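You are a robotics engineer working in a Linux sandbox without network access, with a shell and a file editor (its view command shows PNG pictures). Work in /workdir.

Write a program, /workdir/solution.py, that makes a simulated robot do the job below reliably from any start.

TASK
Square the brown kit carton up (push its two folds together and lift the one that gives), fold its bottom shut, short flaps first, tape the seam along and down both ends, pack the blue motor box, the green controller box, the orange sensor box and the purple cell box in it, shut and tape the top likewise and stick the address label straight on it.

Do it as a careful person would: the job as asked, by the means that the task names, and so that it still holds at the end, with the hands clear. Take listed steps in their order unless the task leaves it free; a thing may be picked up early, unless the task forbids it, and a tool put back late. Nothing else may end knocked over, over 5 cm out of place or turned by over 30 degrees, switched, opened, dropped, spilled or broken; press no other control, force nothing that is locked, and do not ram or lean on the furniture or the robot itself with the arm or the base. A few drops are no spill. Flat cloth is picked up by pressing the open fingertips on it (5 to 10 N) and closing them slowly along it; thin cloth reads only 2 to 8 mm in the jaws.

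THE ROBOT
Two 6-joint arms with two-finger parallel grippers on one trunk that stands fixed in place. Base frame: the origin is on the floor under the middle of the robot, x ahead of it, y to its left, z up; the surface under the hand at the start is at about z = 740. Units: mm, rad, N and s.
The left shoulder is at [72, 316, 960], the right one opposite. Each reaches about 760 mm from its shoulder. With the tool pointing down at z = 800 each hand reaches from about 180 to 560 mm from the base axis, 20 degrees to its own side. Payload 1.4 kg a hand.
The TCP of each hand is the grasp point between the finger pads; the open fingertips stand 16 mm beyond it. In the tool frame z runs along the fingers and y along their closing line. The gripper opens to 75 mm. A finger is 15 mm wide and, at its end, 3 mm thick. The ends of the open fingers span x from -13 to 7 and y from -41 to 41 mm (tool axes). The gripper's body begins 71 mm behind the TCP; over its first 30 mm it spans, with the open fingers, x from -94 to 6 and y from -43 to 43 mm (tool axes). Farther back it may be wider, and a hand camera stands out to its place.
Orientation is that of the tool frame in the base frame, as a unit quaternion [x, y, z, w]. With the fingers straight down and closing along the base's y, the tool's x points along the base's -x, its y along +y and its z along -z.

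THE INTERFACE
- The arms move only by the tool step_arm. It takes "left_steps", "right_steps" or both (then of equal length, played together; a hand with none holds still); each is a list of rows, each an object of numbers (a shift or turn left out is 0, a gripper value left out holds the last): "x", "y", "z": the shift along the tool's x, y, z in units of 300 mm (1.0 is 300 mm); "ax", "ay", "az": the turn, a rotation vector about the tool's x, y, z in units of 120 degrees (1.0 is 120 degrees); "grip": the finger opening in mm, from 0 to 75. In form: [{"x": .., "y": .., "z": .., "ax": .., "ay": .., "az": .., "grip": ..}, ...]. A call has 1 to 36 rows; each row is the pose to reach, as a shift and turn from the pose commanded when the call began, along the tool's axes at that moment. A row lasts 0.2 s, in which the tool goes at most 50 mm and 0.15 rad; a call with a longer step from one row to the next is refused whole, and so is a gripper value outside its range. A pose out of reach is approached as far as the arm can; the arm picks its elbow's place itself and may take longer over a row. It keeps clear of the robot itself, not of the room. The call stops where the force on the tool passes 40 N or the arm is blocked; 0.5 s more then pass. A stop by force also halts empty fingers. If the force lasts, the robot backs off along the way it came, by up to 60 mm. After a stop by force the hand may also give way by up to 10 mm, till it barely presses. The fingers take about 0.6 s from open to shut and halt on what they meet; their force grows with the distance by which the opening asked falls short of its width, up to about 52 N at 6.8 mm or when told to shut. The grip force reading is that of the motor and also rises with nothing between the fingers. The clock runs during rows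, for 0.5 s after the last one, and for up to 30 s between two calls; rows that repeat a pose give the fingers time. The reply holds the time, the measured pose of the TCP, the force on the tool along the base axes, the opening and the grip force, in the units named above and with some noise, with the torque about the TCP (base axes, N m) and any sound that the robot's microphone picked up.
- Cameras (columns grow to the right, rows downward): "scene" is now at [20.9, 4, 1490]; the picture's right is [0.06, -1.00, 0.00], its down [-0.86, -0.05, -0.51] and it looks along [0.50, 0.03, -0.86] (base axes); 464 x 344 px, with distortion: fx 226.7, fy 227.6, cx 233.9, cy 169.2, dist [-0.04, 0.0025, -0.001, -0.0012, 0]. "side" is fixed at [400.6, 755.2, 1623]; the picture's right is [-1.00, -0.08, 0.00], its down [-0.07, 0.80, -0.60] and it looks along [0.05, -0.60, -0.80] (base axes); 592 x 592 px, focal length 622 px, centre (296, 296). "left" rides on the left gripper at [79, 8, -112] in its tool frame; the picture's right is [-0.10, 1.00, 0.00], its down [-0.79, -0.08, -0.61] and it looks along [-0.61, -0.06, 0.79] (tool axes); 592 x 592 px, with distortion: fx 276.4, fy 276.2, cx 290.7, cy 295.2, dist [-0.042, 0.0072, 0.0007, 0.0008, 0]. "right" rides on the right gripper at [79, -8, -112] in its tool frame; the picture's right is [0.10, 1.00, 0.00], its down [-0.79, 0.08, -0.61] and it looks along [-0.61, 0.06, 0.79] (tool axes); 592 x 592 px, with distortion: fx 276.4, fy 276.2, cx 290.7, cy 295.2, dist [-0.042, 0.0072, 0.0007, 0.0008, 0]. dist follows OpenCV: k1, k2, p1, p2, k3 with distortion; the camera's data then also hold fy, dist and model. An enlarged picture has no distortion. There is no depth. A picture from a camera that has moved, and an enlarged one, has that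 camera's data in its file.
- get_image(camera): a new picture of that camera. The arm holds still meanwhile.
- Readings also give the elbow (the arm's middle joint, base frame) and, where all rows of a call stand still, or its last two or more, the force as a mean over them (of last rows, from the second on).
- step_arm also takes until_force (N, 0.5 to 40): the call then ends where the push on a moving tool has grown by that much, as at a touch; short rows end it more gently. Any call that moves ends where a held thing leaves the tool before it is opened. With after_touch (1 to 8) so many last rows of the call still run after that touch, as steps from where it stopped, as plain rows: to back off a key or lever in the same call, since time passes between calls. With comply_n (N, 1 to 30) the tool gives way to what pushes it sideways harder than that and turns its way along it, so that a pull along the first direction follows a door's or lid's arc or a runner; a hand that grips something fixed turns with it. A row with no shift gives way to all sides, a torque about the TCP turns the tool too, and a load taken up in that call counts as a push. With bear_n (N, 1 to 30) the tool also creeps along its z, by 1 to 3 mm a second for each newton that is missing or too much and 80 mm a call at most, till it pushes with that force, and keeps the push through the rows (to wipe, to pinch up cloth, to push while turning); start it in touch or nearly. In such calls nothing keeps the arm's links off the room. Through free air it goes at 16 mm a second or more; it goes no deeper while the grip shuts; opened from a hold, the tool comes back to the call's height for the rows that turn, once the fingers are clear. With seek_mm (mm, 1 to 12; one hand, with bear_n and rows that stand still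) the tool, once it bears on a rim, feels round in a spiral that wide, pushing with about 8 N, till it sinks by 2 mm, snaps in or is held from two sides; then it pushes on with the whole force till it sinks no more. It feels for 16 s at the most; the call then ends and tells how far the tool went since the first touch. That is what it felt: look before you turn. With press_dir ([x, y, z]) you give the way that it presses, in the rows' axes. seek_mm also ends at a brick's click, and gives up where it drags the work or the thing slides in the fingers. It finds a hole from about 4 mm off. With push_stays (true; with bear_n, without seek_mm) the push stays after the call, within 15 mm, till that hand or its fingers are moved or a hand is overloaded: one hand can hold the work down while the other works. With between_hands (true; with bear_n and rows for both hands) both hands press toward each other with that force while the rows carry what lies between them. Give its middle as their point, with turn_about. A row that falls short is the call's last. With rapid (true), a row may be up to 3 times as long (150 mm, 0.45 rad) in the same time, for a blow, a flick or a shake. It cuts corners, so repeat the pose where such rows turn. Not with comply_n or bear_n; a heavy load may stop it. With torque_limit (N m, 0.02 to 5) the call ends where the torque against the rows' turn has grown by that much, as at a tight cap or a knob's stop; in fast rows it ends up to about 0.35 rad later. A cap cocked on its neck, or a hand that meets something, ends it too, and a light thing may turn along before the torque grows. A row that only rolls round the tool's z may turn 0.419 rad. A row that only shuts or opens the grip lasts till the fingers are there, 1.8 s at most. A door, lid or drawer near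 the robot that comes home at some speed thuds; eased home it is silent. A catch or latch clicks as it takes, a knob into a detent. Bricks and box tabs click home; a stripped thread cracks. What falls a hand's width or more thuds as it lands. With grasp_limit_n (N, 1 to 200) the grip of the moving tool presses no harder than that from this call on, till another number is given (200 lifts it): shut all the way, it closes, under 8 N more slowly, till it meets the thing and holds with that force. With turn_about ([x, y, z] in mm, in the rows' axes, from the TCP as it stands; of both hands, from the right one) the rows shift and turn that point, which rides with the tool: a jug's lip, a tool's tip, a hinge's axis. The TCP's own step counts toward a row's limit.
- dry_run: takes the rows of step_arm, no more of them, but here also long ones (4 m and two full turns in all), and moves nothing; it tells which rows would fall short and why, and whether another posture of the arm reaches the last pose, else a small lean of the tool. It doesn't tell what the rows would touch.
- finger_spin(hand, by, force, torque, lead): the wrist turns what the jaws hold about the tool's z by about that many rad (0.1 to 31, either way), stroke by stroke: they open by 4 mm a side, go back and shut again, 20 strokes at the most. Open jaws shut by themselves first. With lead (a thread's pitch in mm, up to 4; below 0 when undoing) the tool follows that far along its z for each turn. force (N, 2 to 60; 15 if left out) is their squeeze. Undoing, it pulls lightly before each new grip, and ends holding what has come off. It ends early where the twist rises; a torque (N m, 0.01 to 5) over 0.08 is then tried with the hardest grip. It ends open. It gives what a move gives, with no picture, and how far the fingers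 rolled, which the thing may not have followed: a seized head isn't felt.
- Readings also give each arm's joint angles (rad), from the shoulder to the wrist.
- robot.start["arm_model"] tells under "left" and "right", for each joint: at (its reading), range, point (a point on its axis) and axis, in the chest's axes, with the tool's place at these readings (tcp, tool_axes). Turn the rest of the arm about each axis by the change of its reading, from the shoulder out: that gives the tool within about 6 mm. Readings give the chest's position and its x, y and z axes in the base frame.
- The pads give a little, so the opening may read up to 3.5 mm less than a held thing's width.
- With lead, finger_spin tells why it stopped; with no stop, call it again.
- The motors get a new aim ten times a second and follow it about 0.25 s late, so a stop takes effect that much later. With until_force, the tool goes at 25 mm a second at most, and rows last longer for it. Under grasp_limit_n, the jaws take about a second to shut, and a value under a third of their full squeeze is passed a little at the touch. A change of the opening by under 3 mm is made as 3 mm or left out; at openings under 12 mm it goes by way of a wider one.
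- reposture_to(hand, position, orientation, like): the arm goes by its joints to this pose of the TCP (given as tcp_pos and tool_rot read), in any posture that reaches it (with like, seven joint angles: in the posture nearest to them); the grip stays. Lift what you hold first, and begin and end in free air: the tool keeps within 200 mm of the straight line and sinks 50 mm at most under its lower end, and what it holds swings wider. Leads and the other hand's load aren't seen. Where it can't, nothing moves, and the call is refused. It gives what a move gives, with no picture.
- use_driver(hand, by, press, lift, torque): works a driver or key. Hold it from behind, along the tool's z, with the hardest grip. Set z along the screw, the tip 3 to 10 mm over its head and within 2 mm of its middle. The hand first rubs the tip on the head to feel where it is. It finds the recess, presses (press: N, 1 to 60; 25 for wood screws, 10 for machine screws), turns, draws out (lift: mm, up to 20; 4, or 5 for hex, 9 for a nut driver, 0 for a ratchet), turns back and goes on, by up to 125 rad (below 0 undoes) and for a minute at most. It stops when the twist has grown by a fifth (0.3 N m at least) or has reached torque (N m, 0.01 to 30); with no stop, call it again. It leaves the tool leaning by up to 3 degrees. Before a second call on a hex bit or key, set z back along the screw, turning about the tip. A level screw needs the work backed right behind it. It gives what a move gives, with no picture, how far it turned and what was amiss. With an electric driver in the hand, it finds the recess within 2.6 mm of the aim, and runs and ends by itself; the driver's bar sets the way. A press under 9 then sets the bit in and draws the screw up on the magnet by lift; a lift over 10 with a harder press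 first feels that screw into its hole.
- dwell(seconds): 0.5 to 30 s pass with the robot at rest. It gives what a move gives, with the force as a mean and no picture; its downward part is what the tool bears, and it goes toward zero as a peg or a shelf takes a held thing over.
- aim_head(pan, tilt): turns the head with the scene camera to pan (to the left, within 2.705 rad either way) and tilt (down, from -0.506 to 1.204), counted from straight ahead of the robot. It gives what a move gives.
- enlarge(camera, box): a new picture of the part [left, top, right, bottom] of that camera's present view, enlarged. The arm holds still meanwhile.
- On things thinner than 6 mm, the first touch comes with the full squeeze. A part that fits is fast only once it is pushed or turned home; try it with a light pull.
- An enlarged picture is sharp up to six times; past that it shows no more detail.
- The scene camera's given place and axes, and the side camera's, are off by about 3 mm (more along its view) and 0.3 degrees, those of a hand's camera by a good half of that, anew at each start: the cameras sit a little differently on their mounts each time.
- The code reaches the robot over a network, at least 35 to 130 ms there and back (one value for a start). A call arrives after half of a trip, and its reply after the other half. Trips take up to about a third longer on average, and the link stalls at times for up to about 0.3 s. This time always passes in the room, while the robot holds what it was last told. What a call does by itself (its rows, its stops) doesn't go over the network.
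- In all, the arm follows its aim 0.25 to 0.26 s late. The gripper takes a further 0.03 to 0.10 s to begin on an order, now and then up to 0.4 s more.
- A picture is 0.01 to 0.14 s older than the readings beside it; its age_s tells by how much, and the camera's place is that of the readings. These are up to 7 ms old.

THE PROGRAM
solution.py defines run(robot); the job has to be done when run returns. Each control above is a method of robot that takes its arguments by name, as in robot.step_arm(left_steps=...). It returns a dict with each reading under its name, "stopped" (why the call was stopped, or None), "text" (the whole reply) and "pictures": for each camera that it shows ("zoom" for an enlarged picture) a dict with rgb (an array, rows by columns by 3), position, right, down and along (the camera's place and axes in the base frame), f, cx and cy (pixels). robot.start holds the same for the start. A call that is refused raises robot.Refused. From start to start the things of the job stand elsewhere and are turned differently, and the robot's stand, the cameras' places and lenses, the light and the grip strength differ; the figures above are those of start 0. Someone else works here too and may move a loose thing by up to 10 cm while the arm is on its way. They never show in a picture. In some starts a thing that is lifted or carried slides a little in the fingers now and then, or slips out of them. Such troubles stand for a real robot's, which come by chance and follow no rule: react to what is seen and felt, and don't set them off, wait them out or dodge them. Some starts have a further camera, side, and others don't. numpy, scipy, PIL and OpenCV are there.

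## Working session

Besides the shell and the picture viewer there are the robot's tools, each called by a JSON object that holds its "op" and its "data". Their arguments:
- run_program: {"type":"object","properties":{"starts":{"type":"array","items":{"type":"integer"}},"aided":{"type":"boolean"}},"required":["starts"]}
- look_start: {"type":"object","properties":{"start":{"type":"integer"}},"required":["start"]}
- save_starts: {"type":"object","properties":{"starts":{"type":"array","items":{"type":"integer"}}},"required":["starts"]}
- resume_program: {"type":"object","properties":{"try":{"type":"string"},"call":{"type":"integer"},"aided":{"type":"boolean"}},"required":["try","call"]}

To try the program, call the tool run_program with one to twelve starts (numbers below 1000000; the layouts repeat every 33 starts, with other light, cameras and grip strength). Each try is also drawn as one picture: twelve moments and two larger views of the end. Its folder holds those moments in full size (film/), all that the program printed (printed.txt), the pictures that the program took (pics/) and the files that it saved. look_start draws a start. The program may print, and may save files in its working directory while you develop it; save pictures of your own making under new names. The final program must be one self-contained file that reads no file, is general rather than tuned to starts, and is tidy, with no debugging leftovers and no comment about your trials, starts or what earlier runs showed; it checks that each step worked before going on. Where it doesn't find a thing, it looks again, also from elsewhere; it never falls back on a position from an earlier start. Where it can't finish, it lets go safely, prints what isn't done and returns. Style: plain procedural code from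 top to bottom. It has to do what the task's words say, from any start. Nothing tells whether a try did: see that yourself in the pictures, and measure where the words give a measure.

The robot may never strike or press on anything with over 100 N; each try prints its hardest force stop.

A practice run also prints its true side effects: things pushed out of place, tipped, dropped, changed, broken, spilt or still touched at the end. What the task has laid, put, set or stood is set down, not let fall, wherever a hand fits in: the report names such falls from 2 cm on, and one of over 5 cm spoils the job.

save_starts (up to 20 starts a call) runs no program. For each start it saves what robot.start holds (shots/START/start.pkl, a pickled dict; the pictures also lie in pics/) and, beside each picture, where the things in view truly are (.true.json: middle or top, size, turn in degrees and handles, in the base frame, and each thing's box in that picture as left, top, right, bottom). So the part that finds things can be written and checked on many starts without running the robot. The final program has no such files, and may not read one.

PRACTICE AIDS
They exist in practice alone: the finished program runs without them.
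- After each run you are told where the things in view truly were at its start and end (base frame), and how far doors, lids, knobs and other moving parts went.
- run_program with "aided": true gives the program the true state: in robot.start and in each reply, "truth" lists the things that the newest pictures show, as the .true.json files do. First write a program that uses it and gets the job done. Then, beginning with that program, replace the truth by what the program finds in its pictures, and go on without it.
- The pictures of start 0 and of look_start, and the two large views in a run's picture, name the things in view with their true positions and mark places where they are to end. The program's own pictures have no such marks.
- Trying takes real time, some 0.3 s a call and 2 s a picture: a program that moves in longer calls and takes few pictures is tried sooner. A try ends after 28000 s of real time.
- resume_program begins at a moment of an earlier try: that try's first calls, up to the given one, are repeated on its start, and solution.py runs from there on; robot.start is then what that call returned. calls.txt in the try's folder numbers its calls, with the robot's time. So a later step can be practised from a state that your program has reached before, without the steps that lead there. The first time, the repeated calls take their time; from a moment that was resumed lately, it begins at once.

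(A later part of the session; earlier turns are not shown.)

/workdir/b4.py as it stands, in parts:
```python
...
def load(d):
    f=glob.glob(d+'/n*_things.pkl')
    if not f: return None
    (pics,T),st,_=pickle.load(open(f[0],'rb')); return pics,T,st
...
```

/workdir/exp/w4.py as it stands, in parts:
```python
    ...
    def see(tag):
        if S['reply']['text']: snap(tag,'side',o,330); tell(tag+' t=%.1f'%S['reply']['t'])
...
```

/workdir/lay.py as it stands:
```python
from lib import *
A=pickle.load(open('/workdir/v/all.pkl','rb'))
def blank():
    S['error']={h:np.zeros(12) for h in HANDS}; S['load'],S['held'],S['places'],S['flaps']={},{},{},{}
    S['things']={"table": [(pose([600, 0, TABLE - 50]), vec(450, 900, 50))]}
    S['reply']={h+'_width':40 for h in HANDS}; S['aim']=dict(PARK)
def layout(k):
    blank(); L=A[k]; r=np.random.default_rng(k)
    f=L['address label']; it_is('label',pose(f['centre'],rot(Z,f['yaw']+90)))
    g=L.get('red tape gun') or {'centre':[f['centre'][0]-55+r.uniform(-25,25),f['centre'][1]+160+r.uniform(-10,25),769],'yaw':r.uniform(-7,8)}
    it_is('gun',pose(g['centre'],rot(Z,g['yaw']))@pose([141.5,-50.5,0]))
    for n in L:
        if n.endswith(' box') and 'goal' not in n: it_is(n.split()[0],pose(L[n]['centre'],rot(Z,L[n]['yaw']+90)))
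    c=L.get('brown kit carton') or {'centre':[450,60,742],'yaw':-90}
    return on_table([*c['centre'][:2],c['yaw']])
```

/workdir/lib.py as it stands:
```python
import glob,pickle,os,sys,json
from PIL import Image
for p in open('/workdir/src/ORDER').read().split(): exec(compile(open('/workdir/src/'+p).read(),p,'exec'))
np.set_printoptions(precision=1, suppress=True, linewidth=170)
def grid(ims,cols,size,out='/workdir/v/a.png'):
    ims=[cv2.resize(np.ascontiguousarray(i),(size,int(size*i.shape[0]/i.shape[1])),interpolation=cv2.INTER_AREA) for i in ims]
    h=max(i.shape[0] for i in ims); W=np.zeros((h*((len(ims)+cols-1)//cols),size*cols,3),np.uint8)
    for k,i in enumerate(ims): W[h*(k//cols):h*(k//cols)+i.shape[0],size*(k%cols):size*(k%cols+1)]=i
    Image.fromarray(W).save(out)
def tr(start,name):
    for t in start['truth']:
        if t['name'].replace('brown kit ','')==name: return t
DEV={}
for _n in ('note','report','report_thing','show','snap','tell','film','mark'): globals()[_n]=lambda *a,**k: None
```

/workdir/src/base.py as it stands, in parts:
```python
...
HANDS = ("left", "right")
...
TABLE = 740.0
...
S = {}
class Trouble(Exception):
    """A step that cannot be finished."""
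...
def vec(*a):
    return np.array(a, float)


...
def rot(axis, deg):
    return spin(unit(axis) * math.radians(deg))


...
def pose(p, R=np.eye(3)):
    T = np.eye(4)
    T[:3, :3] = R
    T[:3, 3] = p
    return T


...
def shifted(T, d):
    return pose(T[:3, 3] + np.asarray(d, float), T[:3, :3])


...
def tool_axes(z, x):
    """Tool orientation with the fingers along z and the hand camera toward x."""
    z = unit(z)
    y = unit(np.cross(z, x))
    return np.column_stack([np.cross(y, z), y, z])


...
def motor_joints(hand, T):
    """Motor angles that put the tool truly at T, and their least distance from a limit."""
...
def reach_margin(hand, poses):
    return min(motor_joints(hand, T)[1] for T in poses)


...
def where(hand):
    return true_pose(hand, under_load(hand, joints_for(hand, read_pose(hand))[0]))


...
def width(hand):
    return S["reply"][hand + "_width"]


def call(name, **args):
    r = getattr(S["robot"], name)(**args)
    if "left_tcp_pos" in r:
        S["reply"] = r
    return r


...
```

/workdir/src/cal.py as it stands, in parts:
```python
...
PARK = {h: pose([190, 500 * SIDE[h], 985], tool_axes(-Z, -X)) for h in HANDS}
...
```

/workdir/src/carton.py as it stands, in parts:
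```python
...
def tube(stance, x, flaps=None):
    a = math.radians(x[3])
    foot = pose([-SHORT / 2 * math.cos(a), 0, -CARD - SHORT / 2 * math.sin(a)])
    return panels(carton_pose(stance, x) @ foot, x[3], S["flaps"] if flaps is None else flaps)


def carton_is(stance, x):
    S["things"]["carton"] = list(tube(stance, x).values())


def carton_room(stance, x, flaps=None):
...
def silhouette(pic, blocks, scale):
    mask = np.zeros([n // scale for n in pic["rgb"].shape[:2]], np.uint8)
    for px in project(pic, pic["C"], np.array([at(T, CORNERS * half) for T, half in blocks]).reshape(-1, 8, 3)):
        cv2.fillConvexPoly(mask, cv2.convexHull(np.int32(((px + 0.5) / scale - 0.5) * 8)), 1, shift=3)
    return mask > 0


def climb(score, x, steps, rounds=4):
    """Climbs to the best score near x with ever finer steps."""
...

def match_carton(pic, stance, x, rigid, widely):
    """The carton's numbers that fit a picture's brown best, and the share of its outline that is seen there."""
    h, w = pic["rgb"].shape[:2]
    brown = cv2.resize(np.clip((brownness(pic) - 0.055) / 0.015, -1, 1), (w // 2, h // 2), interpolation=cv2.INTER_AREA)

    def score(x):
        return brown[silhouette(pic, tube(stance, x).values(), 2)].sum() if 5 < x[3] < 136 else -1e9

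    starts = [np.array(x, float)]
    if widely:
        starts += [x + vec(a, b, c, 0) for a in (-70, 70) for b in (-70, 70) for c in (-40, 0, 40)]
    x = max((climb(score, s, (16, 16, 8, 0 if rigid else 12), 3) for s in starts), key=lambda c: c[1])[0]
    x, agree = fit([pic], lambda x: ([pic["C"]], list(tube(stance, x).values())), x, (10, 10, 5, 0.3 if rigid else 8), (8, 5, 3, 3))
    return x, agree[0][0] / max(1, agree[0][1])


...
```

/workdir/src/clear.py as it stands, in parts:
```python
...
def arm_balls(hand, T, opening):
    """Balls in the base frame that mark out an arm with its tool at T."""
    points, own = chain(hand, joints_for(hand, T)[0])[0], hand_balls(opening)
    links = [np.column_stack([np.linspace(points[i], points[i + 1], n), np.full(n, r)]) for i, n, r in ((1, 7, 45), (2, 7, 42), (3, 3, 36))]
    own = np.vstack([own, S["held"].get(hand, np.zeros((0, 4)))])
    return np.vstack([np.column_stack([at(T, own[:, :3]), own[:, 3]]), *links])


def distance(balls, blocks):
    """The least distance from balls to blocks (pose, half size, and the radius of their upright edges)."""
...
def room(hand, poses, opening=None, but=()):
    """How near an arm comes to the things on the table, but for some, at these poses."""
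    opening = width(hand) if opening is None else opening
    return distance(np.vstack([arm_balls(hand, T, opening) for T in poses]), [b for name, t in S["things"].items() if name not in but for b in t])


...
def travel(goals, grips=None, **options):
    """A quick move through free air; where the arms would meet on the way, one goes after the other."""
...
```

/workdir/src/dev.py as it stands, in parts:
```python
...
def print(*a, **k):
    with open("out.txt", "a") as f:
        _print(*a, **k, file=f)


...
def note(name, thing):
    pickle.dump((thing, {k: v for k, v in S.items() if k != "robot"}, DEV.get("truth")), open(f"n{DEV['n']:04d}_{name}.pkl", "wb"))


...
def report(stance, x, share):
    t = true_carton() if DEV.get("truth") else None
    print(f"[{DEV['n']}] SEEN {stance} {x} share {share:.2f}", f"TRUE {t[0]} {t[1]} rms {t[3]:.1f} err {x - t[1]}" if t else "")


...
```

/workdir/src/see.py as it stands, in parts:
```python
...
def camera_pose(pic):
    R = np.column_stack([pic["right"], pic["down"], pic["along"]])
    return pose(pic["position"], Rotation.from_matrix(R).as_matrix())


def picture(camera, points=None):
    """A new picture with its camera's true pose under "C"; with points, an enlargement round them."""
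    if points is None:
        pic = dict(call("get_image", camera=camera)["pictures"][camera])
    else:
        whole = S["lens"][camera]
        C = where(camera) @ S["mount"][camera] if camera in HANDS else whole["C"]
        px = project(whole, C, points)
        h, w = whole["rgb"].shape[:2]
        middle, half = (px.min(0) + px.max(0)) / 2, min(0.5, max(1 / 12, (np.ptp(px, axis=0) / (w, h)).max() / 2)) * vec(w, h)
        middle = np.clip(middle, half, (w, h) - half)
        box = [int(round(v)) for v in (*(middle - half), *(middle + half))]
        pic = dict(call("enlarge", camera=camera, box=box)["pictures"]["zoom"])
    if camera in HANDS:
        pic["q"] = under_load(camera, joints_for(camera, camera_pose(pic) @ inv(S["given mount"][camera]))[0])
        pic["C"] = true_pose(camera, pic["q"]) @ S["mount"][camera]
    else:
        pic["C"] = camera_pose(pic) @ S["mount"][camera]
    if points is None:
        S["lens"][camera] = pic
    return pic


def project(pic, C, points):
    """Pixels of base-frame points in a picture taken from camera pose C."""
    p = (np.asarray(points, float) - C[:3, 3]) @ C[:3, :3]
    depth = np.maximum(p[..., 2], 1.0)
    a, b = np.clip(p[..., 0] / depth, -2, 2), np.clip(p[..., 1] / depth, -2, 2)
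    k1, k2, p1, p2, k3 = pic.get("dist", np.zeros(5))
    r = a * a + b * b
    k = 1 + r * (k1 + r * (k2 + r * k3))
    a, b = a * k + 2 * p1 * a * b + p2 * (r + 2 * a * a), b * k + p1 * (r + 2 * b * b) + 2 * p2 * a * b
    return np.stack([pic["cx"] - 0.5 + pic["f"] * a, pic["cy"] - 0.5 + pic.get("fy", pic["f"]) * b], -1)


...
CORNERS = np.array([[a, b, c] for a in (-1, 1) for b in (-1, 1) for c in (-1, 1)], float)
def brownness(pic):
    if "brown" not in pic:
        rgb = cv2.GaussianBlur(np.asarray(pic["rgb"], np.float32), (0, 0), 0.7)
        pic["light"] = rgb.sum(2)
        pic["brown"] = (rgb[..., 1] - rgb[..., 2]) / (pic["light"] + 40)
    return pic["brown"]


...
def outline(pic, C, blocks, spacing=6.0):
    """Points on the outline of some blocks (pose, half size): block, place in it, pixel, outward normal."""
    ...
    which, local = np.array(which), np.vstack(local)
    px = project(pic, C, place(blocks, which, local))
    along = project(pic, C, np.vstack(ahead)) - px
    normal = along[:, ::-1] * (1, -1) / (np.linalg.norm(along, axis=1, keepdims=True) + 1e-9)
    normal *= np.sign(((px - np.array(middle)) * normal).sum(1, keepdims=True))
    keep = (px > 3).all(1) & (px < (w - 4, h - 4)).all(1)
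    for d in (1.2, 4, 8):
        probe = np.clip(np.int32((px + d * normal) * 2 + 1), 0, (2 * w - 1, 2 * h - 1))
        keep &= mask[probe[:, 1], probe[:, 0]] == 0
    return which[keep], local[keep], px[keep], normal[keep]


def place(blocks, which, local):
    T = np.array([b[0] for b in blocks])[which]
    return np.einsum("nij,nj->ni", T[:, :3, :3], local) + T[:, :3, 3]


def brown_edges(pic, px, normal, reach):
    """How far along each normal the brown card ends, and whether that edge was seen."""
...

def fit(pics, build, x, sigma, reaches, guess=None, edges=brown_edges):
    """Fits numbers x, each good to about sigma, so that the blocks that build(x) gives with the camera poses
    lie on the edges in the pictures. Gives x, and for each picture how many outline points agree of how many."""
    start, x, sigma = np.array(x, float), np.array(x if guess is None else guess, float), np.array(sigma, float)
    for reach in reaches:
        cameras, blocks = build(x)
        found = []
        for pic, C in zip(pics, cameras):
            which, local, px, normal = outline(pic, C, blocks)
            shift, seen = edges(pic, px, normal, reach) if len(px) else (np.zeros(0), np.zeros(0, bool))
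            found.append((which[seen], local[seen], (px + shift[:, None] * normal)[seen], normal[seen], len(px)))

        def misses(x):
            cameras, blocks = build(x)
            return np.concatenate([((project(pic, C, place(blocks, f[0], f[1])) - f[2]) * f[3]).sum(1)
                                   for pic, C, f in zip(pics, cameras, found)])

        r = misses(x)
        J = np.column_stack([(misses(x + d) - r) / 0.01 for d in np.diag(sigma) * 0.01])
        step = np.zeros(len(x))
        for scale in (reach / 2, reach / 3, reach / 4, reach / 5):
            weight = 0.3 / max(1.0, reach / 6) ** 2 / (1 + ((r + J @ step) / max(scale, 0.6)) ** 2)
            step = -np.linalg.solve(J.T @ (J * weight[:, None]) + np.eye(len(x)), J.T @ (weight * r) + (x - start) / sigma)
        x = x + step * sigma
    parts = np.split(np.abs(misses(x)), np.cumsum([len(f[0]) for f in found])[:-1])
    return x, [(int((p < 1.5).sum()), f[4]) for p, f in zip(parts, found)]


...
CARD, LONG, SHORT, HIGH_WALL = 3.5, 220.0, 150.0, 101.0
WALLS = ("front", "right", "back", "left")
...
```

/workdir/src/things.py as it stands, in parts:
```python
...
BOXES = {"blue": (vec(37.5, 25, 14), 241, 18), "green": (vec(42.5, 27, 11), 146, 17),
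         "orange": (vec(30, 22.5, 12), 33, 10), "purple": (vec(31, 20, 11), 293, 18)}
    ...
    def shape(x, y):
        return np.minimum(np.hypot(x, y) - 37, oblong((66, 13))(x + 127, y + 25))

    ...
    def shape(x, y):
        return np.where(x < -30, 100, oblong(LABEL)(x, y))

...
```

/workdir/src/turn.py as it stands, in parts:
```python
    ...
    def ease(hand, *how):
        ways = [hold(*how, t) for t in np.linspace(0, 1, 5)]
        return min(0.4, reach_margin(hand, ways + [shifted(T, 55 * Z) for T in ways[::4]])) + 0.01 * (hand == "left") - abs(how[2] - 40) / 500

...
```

View /workdir/v/a.png

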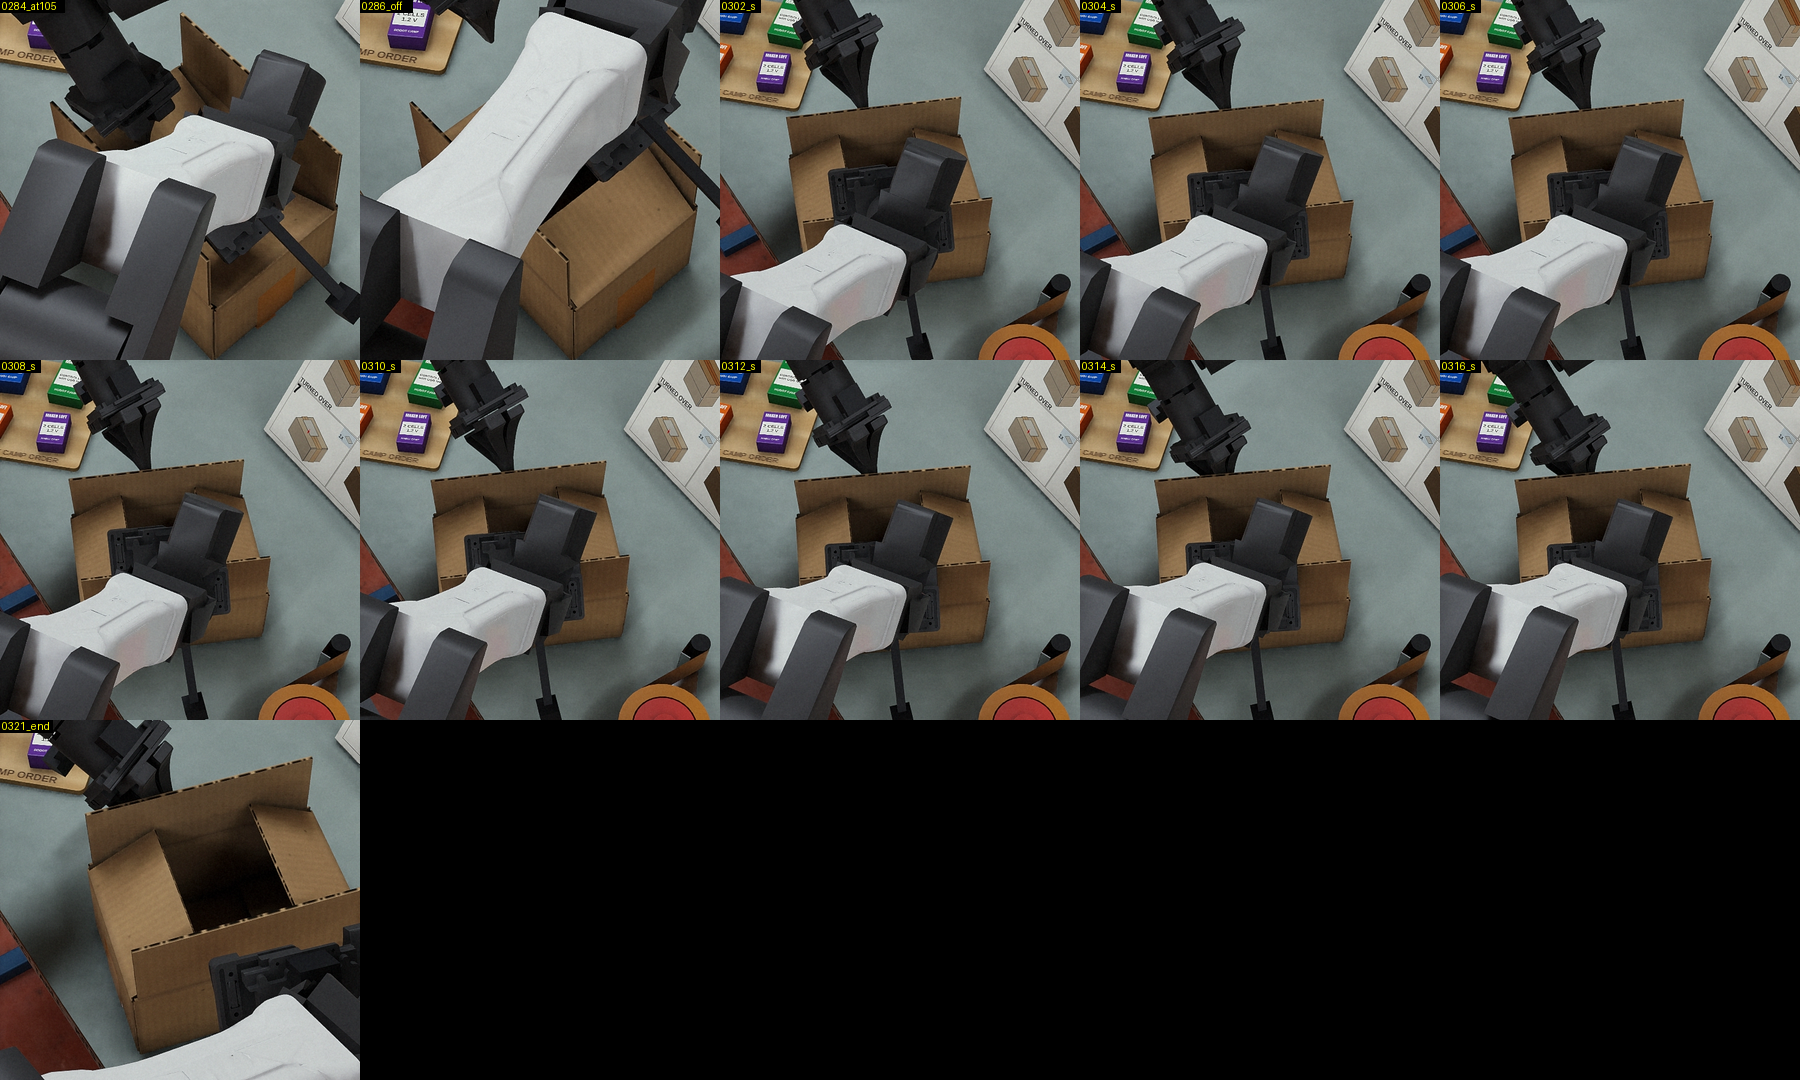

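```bash
cd /workdir && cat > src/pack.py <<'E'


# ---------------------------------------------------------------- packing

# For each box: where it goes along the carton (toward the hand's camera) and across it,
# how far from its middle it is held, and how far the hand leans away from its camera.
SLOTS = {"blue": (-35, -41, 24, 0), "green": (-39, 39, 28, 0), "orange": (47, -40, -16, 13), "purple": (47, 40, -17, 13)}
FLOOR, SLOPE = TABLE + 2 * CARD, 22


def box_hold(name, lean=0.0, roll=0.0):
    """The tool's pose in the frame of a box that it holds across."""
    return pose([SLOTS[name][2], 0, BOXES[name][0][2]], rot(X, roll) @ rot(Y, -SLOTS[name][3] - lean) @ tool_axes(-Z, X))


def way_in(name, x, end):
    """The tool's poses from over the carton down to a box's place. The hand leans away from the wall, so the box lands on its inner edge."""
    along, across, *_ = SLOTS[name]
    half, side = BOXES[name][0], np.sign(across)
    frame, edge = pose([x[0], x[1], FLOOR], rot(Z, x[2] + end)), vec(0, -side * half[1], -half[2])
    last = pose(vec(along, across, 3) + edge * (1, 1, 0), rot(X, side * SLOPE)) @ pose(-edge) @ box_hold(name)
    middle = shifted(last, vec(SLOTS[name][3] * 1.4 - 1.5, side * 20, 0) - last[:3, 3] * (1, 1, 0))
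    way = [frame @ T for T in (shifted(middle, 185 * Z), shifted(middle, 140 * Z), shifted(middle, 95 * Z), shifted(middle, 22 * Z), shifted(last, 12 * Z), last)]
    return way
E
echo "base.py clear.py see.py cal.py carton.py things.py square.py turn.py flaps.py tape.py pack.py" > src/ORDER
cat > c3.py <<'E'
from lay import *
blank()
print('max z of vertical tool by distance and lean')
for lean in (0,10,20):
    print(lean,[max([z for z in range(760,1100,5) if motor_joints('left',pose([60+d,300,z],rot(Y,-lean)@tool_axes(-Z,-X)))[1]>0.04],default=0) for d in range(160,621,40)])
for x in (vec(440,80,5,90),vec(400,40,-90,90),vec(420,30,-30,90),vec(420,-40,-5,90),vec(400,-40,-90,90)):
  for end in (0,180):
    print(x,end)
    for name in SLOTS:
        way=way_in(name,x,end); B=list(tube('upright',x,{(w,-1):90 for w in WALLS}).values()); walls=[b for k,b in tube('upright',x,{}).items() if isinstance(k,str) or k[1]==1]
        wd=2*BOXES[name][0][1]+6
        print('   %7s'%name,'m',[round(motor_joints('left',T)[1],2) for T in way],'clear',[round(distance(arm_balls('left',T,wd),walls)) for T in way],np.degrees(motor_joints('left',way[0])[0]).round())
E
python3 c3.py | sed 's/np.float64//g'
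```

```text
max z of vertical tool by distance and lean
0 [1015, 1020, 1020, 1015, 1005, 985, 955, 910, 795, 0, 0, 0]
10 [1045, 1055, 1060, 1060, 1055, 1040, 1020, 985, 930, 805, 0, 0]
20 [1075, 1090, 1095, 1095, 1095, 1090, 1075, 1050, 1005, 940, 820, 0]
[440.  80.   5.  90.] 0
      blue m [(-0.46), (-0.46), (-0.46), (-0.46), (-0.42), (-0.42)] clear [52, 20, 12, 10, 3, 3] [  29.   19.   86.   61.   72. -144.]
     green m [(-0.29), (-0.29), (-0.29), (-0.29), (-0.29), (-0.29)] clear [47, 18, 12, 10, 3, 3] [  38.   43.   51.  101.  106. -135.]
    orange m [(-0.38), (-0.38), (-0.38), (-0.38), (-0.38), (-0.38)] clear [46, 22, 14, 9, 5, 5] [  31.   14.   98.   43.   81. -139.]
    purple m [(-0.33), (-0.33), (-0.33), (-0.33), (-0.37), (-0.37)] clear [44, 24, 16, 8, 6, 6] [  39.   34.   69.   82.  115. -137.]
[440.  80.   5.  90.] 180
      blue m [(-0.48), (-0.4), (-0.32), (0.05), (0.07), 0.09] clear [52, 20, 13, 10, 3, 3] [ 31.  64.  14. 115. 108.  38.]
     green m [0.22, 0.35, 0.46, 0.58, 0.51, 0.51] clear [47, 18, 13, 9, 3, 3] [22. 40. 55. 73. 70. 29.]
    orange m [(-0.6), (-0.52), (-0.44), (-0.31), (-0.09), (-0.06)] clear [46, 22, 14, 12, 5, 5] [ 29.  67.  14. 122. 100.  39.]
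    purple m [(-0.08), (0.14), 0.27, 0.36, 0.42, 0.43] clear [44, 24, 16, 8, 6, 6] [22. 53. 36. 93. 65. 24.]
[400.  40. -90.  90.] 0
      blue m [(-0.38), (-0.16), (0.0), (0.01), (0.02), (0.02)] clear [52, 20, 13, 10, 3, 3] [ 29.  48.  41. 110.  79. 117.]
     green m [(-0.1), (-0.1), (-0.1), (-0.1), (-0.07), (-0.07)] clear [47, 18, 13, 10, 3, 3] [ 36.  16.  93.  52. 103. 124.]
    orange m [(-0.1), (0.01), (0.01), (0.01), (-0.03), (-0.03)] clear [46, 22, 14, 9, 5, 5] [ 28.  40.  59.  94.  68. 117.]
    purple m [(-0.04), (-0.04), (-0.04), (-0.04), (-0.05), (-0.05)] clear [44, 24, 16, 8, 6, 6] [ 33.  13. 100.  40.  91. 120.]
[400.  40. -90.  90.] 180
      blue m [0.41, 0.56, 0.67, 0.8, 0.73, 0.74] clear [52, 20, 13, 10, 3, 3] [ 46.  30.  71.  62. 106. -46.]
     green m [(-0.54), (-0.47), (-0.24), (0.05), (0.09), (0.12)] clear [47, 18, 13, 10, 3, 3] [ 39.  64.  14. 119.  76. -53.]
    orange m [(0.24), (0.42), 0.52, 0.63, 0.67, 0.68] clear [46, 22, 14, 9, 5, 5] [ 47.  38.  62.  74. 115. -42.]
    purple m [(-0.63), (-0.55), (-0.47), (-0.18), (-0.01), (0.02)] clear [44, 24, 16, 8, 6, 6] [ 41.  67.  14. 124.  86. -53.]
[420.  30. -30.  90.] 0
      blue m [(-1.05), (-1.05), (-1.05), (-1.05), (-1.03), (-1.03)] clear [52, 20, 13, 10, 3, 3] [  32.   29.   73.   77.   68. -178.]
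     green m [(-0.83), (-0.83), (-0.83), (-0.83), (-0.85), (-0.85)] clear [47, 18, 13, 10, 3, 3] [  43.   33.   66.   85.  111. -165.]
    orange m [(-0.95), (-0.95), (-0.95), (-0.95), (-0.92), (-0.92)] clear [46, 22, 14, 9, 5, 5] [  33.   20.   89.   55.   69. -172.]
    purple m [(-0.93), (-0.93), (-0.93), (-0.93), (-0.96), (-0.96)] clear [44, 24, 16, 8, 6, 6] [  43.   24.   83.   63.  114. -171.]
[420.  30. -30.  90.] 180
      blue m [(-0.33), (-0.25), (-0.0), 0.15, 0.11, 0.12] clear [52, 20, 13, 10, 3, 3] [ 41.  63.  13. 107. 112.  12.]
     green m [(-0.25), (0.02), 0.15, 0.26, 0.2, 0.21] clear [47, 18, 13, 10, 3, 3] [ 31.  63.  13. 102.  68.   1.]
    orange m [(-0.5), (-0.42), (-0.35), (-0.21), (0.01), (0.04)] clear [46, 22, 14, 10, 5, 5] [ 40.  67.  14. 117. 109.  16.]
    purple m [(-0.43), (-0.35), (-0.27), (0.02), 0.13, 0.14] clear [44, 24, 16, 8, 6, 6] [ 32.  66.  14. 113.  68.  -3.]
[420. -40.  -5.  90.] 0
      blue m [(-0.39), (-0.39), (-0.39), (-0.39), (-0.36), (-0.36)] clear [52, 20, 13, 10, 3, 3] [  43.   32.   67.   66.   73. -140.]
     green m [(-0.52), (-0.44), (-0.25), (-0.25), (-0.25), (-0.25)] clear [47, 18, 13, 9, 3, 3] [  51.   64.   14.  118.  105. -132.]
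    orange m [(-0.31), (-0.31), (-0.31), (-0.31), (-0.32), (-0.32)] clear [46, 22, 14, 9, 5, 5] [  45.   27.   81.   47.   82. -136.]
    purple m [(-0.29), (-0.29), (-0.29), (-0.29), (-0.32), (-0.32)] clear [44, 24, 16, 8, 6, 6] [  52.   56.   30.  100.  115. -134.]
[420. -40.  -5.  90.] 180
      blue m [-0.58, -0.47, -0.39, -0.29, -0.3, -0.29] clear [52, 20, 13, 10, 3, 3] [ 44.  66.  14. 114. 107.  41.]
     green m [-0.07, 0.05, 0.14, 0.25, 0.18, 0.18] clear [47, 18, 12, 10, 3, 3] [36. 63. 13. 90. 71. 33.]
    orange m [-0.67, -0.57, -0.5, -0.43, -0.31, -0.3] clear [46, 22, 14, 14, 5, 5] [ 42.  69.  14. 121.  99.  42.]
    purple m [-0.24, (-0.13), (-0.05), 0.04, 0.09, 0.1] clear [44, 24, 16, 8, 6, 6] [ 36.  66.  13. 100.  64.  28.]
[400. -40. -90.  90.] 0
      blue m [(-0.56), (-0.48), (-0.2), (-0.13), (-0.13), (-0.13)] clear [52, 20, 12, 10, 3, 3] [ 38.  63.  14. 120.  77. 126.]
     green m [(-0.25), (-0.25), (-0.25), (-0.25), (-0.22), (-0.22)] clear [47, 18, 12, 10, 3, 3] [ 45.  28.  75.  60. 105. 133.]
    orange m [(-0.26), (-0.15), (-0.15), (-0.15), (-0.19), (-0.19)] clear [46, 22, 14, 9, 5, 5] [ 36.  55.  31. 103.  66. 127.]
    purple m [(-0.19), (-0.19), (-0.19), (-0.19), (-0.2), (-0.2)] clear [44, 24, 16, 8, 6, 6] [ 42.  24.  86.  44.  95. 129.]
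[400. -40. -90.  90.] 180
      blue m [0.05, 0.18, 0.28, 0.4, 0.32, 0.33] clear [52, 20, 13, 10, 3, 3] [ 52.  51.  34.  79. 107. -40.]
     green m [-0.49, (-0.41), (-0.33), -0.21, -0.2, -0.19] clear [47, 18, 12, 9, 3, 3] [ 45.  66.  14. 115.  75. -47.]
    orange m [(-0.18), (0.02), 0.11, 0.2, 0.25, 0.26] clear [46, 22, 14, 9, 5, 5] [ 53.  65.  13.  98. 115. -35.]
    purple m [(-0.59), (-0.52), (-0.44), -0.33, (-0.3), (-0.28)] clear [44, 24, 16, 12, 6, 6] [ 47.  69.  14. 122.  84. -47.]
```

```bash
cd /workdir && cat > src/pack.py <<'E'


# ---------------------------------------------------------------- packing

# For each box: where it goes along the carton (toward the hand's camera), in which row (1: away from the robot),
# how far from its middle it is held, and how far the hand leans away from its camera.
SLOTS = {"blue": (-35, 1, 24, 0), "green": (-39, -1, 28, 0), "orange": (47, 1, -16, 13), "purple": (47, -1, -17, 13)}
FLOOR = TABLE + 2 * CARD


def box_hold(name, lean=0.0, roll=0.0):
    """The tool's pose in the frame of a box that it holds across."""
    return pose([SLOTS[name][2], 0, BOXES[name][0][2]], rot(X, roll) @ rot(Y, -SLOTS[name][3] - lean) @ tool_axes(-Z, X))


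def leant(T, lean):
    """A pose of the left hand with the fingers turned so far away from the shoulder."""
    return pose(T[:3, 3], rot(np.cross(T[:3, 3] - (60, 300, 0), Z), lean) @ T[:3, :3])


def way_in(name, x, end):
    """The tool's poses from over the carton down to a box's place. The hand leans away from the wall, so the box lands on its inner edge."""
    along, row, _, pitch = SLOTS[name]
    frame, half = pose([x[0], x[1], FLOOR], rot(Z, x[2] + end)), BOXES[name][0]
    side = row * np.sign(frame[:3, 1] @ (frame[:3, 3] - (60, 300, 0)))
    across, slope = (44, 25) if row > 0 else (29, 15)
    edge = vec(0, -side * half[1], -half[2])
    last = pose(vec(along, side * across, 3) + edge * (1, 1, 0), rot(X, side * slope)) @ pose(-edge) @ box_hold(name)
    middle = shifted(last, vec(1.5 * pitch - 1.5, side * 0.8 * slope, 0) - last[:3, 3] * (1, 1, 0))
    way = []
    for up, most in ((185, 30), (140, 16), (95, 4)):
        choices = [leant(frame @ shifted(middle, up * Z), lean) for lean in np.linspace(0, most, 5)]
        way.append(max(choices, key=lambda T: min(0.12, reach_margin("left", [T]))))
    return way + [frame @ T for T in (shifted(middle, 25 * Z), shifted(last, 14 * Z), last)]
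E
cat > c3.py <<'E'
from lay import *
blank()
for y in (-40,0,40,80,120):
  print('y',y,' yaw: ',*['%5d'%a for a in range(-180,180,20)])
  for cx in (350,380,410,440):
    print('   x',cx,'   ',*['%5.2f'%min(reach_margin('left',way_in(n,vec(cx,y,a,90),0)) for n in SLOTS) for a in range(-180,180,20)])
E
python3 c3.py | sed 's/-0\.[0-9][0-9]/    ./g; s/-1\.[0-9][0-9]/    ./g'
```

```text
y -40  yaw:   -180  -160  -140  -120  -100   -80   -60   -40   -20     0    20    40    60    80   100   120   140   160
   x 350         .     .  0.05  0.12     .     .     .     .     .     .  0.13  0.05     .     .     .     .     .     .
   x 380         .     .     .  0.02     .     .     .     .     .     .  0.07     .     .     .     .     .     .     .
   x 410         .     .     .     .     .     .     .     .     .     .     .     .     .     .     .     .     .     .
   x 440         .     .     .     .     .     .     .     .     .     .     .     .     .     .     .     .     .     .
y 0  yaw:   -180  -160  -140  -120  -100   -80   -60   -40   -20     0    20    40    60    80   100   120   140   160
   x 350         .  0.04  0.12  0.13     .     .     .     .     .     .  0.12  0.12  0.09     .     .  0.03  0.07     .
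   x 380         .     .  0.05  0.13     .     .     .     .     .     .  0.10  0.11  0.00     .     .     .     .     .
   x 410         .     .     .  0.02  0.03     .     .     .     .     .  0.05  0.02     .     .     .     .     .     .
   x 440         .     .     .     .  0.01     .     .     .     .     .  0.01     .     .     .     .     .     .     .
y 40  yaw:   -180  -160  -140  -120  -100   -80   -60   -40   -20     0    20    40    60    80   100   120   140   160
   x 350      0.10  0.13  0.12  0.18  0.01     .     .     .     .     .  0.08  0.17  0.13  0.12  0.10  0.12  0.13  0.12
   x 380         .  0.04  0.13  0.13  0.06     .     .     .     .     .  0.03  0.13  0.12  0.04     .  0.03  0.09  0.03
   x 410         .     .  0.02  0.12  0.11     .     .     .     .     .     .  0.13  0.07     .     .     .     .     .
   x 440         .     .     .     .  0.10     .     .     .     .     .     .  0.05     .     .     .     .     .     .
y 80  yaw:   -180  -160  -140  -120  -100   -80   -60   -40   -20     0    20    40    60    80   100   120   140   160
   x 350      0.12  0.12  0.14  0.12  0.11     .     .     .     .     .     .  0.16  0.13  0.12  0.14  0.13  0.12  0.13
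   x 380      0.10  0.12  0.13  0.14  0.15     .     .     .     .     .     .  0.13  0.15  0.12  0.11  0.12  0.13  0.12
   x 410         .  0.01  0.09  0.13  0.14     .     .     .     .     .     .  0.12  0.12  0.07  0.00  0.00  0.08  0.05
   x 440         .     .     .  0.09  0.13     .     .     .     .     .     .  0.13  0.09     .     .     .     .     .
y 120  yaw:   -180  -160  -140  -120  -100   -80   -60   -40   -20     0    20    40    60    80   100   120   140   160
   x 350      0.15  0.12  0.14  0.13  0.13     .     .     .     .     .     .  0.13  0.12  0.13  0.13  0.16  0.12  0.14
   x 380      0.13  0.13  0.13  0.14  0.18     .     .     .     .     .     .  0.19  0.15  0.14  0.13  0.13  0.14  0.14
   x 410      0.09  0.09  0.12  0.13  0.12     .     .     .     .     .     .  0.14  0.14  0.14  0.10  0.09  0.14  0.13
   x 440         .     .  0.03  0.12  0.14     .     .     .     .     .     .  0.13  0.12  0.08     .     .  0.00  0.06
```

```bash
cd /workdir && ls runs/07[5-7]*/n*carton.pkl runs/074*/n*carton.pkl runs/038*/n*carton.pkl | wc -l; cat > c4.py <<'E'
from lay import *
ims=[]
for f in sorted(glob.glob('runs/07[4-7]*/n*carton.pkl'))[:6]:
    (pic,stance,x,flaps),st,truth=pickle.load(open(f,'rb')); S.update(st); S['flaps']=flaps
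    x2,share=match_carton(pic,stance,x,True,False)
    which,local,px,normal=outline(pic,pic['C'],list(tube(stance,x2).values())); shift,seen=brown_edges(pic,px,normal,3)
    im=cv2.resize(np.array(pic['rgb'],np.uint8),None,fx=2,fy=2)
    for p,s,k in zip(px,shift,seen): cv2.circle(im,tuple(np.int32(p*2)),3,(0,255,0) if k and abs(s)<1.5 else (255,255,0) if k else (255,0,0),-1)
    print(f,stance,x2,share); ims.append(im)
grid(ims,3,620)
E
python3 c4.py
```

```text
13
runs/074_start45/n0216_carton.pkl bottom up [424.3  12.8 -17.6  89.8] 0.7716535433070866
runs/074_start45/n0250_carton.pkl on end [432.5  60.7  -0.5  89.9] 0.6048387096774194
runs/075_start45/n0263_carton.pkl upright [462.5  94.9   3.7  90. ] 0.5454545454545454
runs/075_start45/n0273_carton.pkl upright [401.5  41.4 -82.2  89.9] 0.5736434108527132
runs/077_start45/n0288_carton.pkl upright [414.4  39.8 -80.9  89.8] 0.6484375
runs/077_start45/n0298_carton.pkl upright [414.2  29.1 -24.   90. ] 0.8064516129032258
```

View /workdir/v/a.png

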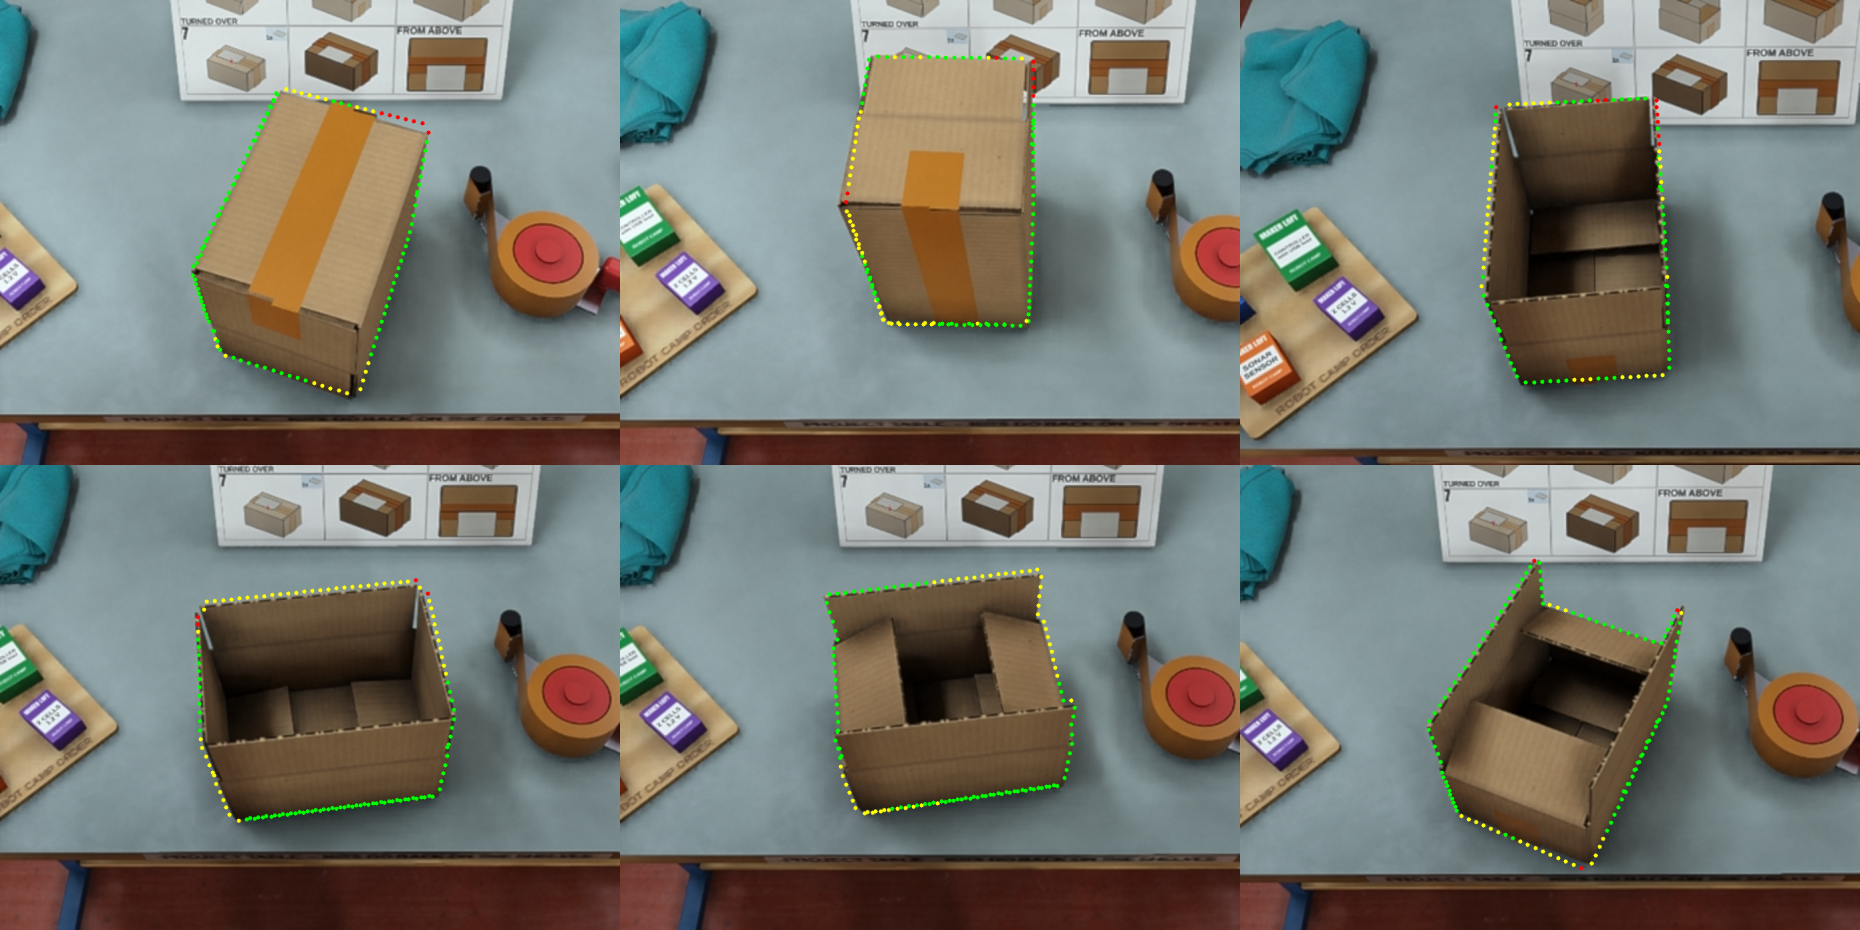

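```bash
cd /workdir && python3 - <<'E'
s=open('src/see.py').read()
s=s.replace('''    else:
        pic["C"] = camera_pose(pic) @ S["mount"][camera]
''','''    else:
        pic["C"] = camera_pose(pic) @ S["mount"][camera]
        pic["hidden"] = behind_arms(pic)
''')
s=s.replace('''def project(pic, C, points):''','''def behind_arms(pic):
    """The pixels of a picture that the arms, and what they hold, may cover."""
    mask = np.zeros(pic["rgb"].shape[:2], np.uint8)
    balls = np.vstack([arm_balls(h, where(h), width(h)) for h in HANDS])
    depth = (balls[:, :3] - pic["C"][:3, 3]) @ pic["C"][:3, 2]
    for p, r in zip(project(pic, pic["C"], balls[:, :3]), pic["f"] * (balls[:, 3] + 16) / np.maximum(depth, 100)):
        cv2.circle(mask, (int(p[0]), int(p[1])), int(r), 1, -1)
    return mask > 0


def project(pic, C, points):''')
s=s.replace('''        keep &= mask[probe[:, 1], probe[:, 0]] == 0
''','''        keep &= mask[probe[:, 1], probe[:, 0]] == 0
        if "hidden" in pic:
            keep &= ~pic["hidden"][probe[:, 1] // 2, probe[:, 0] // 2]
''')
s=s.replace("def fit(pics, build, x, sigma, reaches, guess=None, edges=brown_edges):","def fit(pics, build, x, sigma, reaches, guess=None, near=1.5):")
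s=s.replace("shift, seen = edges(pic,","shift, seen = brown_edges(pic,").replace("int((p < 1.5).sum())","int((p < near).sum())")
open('src/see.py','w').write(s)

s=open('src/carton.py').read()
s=s.replace('''def carton_is(stance, x):
    S["things"]["carton"] = list(tube(stance, x).values())
''','''def carton_is(stance, x):
    S["carton"] = stance, np.array(x, float)
    S["things"]["carton"] = list(tube(stance, x).values())
''')
a=s.index("def match_carton")
s=s[:a]+'''def match_carton(pic, stance, x, widely):
    """The carton's numbers that fit a picture's brown best, the share of its outline that is seen there, and of how many points."""
    h, w = pic["rgb"].shape[:2]
    brown = np.clip((brownness(pic) - 0.055) / 0.015, -1, 1) * ~pic["hidden"]
    brown = cv2.resize(brown, (w // 2, h // 2), interpolation=cv2.INTER_AREA)
    rigid = S["flaps"] != {}

    def score(x):
        return brown[silhouette(pic, tube(stance, x).values(), 2)].sum() if 1 < x[3] < 136 else -1e9

    starts = [np.array(x, float)]
    if widely:
        starts += [x + vec(a, b, c, 0) for a in (-70, 70) for b in (-70, 70) for c in (-40, 0, 40)]
    x = max((climb(score, s, (16, 16, 8, 0 if rigid else 12), 3) for s in starts), key=lambda c: c[1])[0]
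    x, [(good, count)] = fit([pic], lambda x: ([pic["C"]], list(tube(stance, x).values())), x, (10, 10, 5, 1 if rigid else 8), (8, 5, 3, 3), near=2.3)
    return x, good / max(1, count), count


def carton_picture(span):
    pic = picture("scene", vec(*S["carton"][1][:2], TABLE + 110) + CORNERS * (span - 40, span, 110))
    note("carton", (pic, *S["carton"], dict(S["flaps"])))
    return pic


def find_carton(others=()):
    """Looks for the carton with the hands out of the way; it may also have one of some other stances."""
    travel(PARK)
    stance, x = S["carton"]
    for tilt, span in ((None, 230), (0.95, 400), (1.15, 400)):
        if tilt:
            call("aim_head", pan=0.0, tilt=tilt)
            picture("scene")
        pic = carton_picture(span)
        found = [(*match_carton(pic, stance, x, span > 230), stance)]
        if found[0][1] < 0.75:
            found += [(*match_carton(pic, s, x, True), s) for s in (stance, *others)]
        seen, share, _, standing = max(found, key=lambda f: f[1])
        report(standing, seen, share)
        if share > 0.6:
            return carton_is(standing, seen)
    raise Trouble("I can't find the carton")


def carton_stayed(within=6.0):
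    """Looks past the hands whether the carton is still where it was; if not, finds it anew."""
    stance, x = S["carton"]
    pic = carton_picture(230)
    seen, [(good, count)] = fit([pic], lambda x: ([pic["C"]], list(tube(stance, x).values())), x, (6, 6, 3, 0.5), (10, 6, 3, 3), near=2.3)
    print(f"[{DEV['n']}] stayed {seen-x} {good}/{count}")
    if good >= 0.6 * count and np.abs((seen - x) * (1, 1, 2, 0)).max() < within:
        return True
    find_carton()
    return False


def easiest(choices, ease, enough=10.0):
    """The first of some choices that is easy enough, or else the easiest."""
    best = -math.inf, None
    for choice in choices:
        best = max(best, (ease(choice), choice), key=lambda b: b[0])
        if best[0] >= enough:
            break
    return best


def ease_of(keys, opening, but=("carton",)):
    """How much room the hands' poses leave, in mm, to the other things and to the ends of their reach."""
    reach = 120 * min(reach_margin(h, poses) for h, poses in keys.items())
    if reach < 3:
        return reach - 50
    return min(reach, *(room(h, poses, opening, but) for h, poses in keys.items()))
'''
open('src/carton.py','w').write(s)
E
grep -n "find_carton\|match_carton" src/*.py; cat a24.py | head -60
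```

```text
src/carton.py:60:def match_carton(pic, stance, x, widely):
src/carton.py:84:def find_carton(others=()):
src/carton.py:93:        found = [(*match_carton(pic, stance, x, span > 230), stance)]
src/carton.py:95:            found += [(*match_carton(pic, s, x, True), s) for s in (stance, *others)]
src/carton.py:111:    find_carton()
from lib import *
S['error']={h:np.zeros(12) for h in HANDS}; S['load']={}; S['held']={}
np.set_printoptions(precision=2)
MAST=[(pose([-30,0,1100]),vec(32,32,400),32),(pose([0,0,870]),vec(150,420,20))]
end=HALF[0]+12
def study(cx,cy,yaw,top,b,gx=-196):
    u,w=heading(yaw); o=vec(cx,cy,top); frame=pose(o + 2 * Z, np.column_stack([-u, -w, Z])); b=math.radians(b)
    H=pose([gx,33.5,-4],tool_axes(vec(math.sin(b),0,-math.cos(b)),X)); P=inv(H)[:3,3]; out=[]; c=1000
    for along,up,lean,fa,fz in ((-end-30,-45,4,0,0),(-end,-60,4,6,0),(-end,20,6,0,0),(-100,12,10,1,-8),(90,12,30,1,-8),(end+14,14,50,0,0),(end,-22,50,-6,0),(end,-60,50,-6,-1),(end+35,-55,30,0,0)):
        x = -(rot(w, -lean) @ Z); T=pose(at(frame, [along, 0, up]), np.column_stack([x, np.cross(-w, x), -w])) @ H
        q,m=motor_joints('right',T)
        if m>0:
            q2=q+give('right',q,frame[:3,:3]@(fa,0,fz),P)+give('right',q,4.4*Z,at(inv(H),[-112,42,0])); m=min(m,motor_joints('right',true_pose('right',q2))[1])
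            c=min(c,distance(arm_balls('right',T,22),MAST))
        out.append(m)
    return min(out[:4]),min(out[4:]),c
for cx in (400,420):
  for yaw in (-20,-27,-35):
    for b in (5,12,20):
        r=np.array([study(cx,cy,yaw,top,b) for top in (918,843) for cy in (-30,50)])
        print(cx,yaw,b,r.min(0))
```

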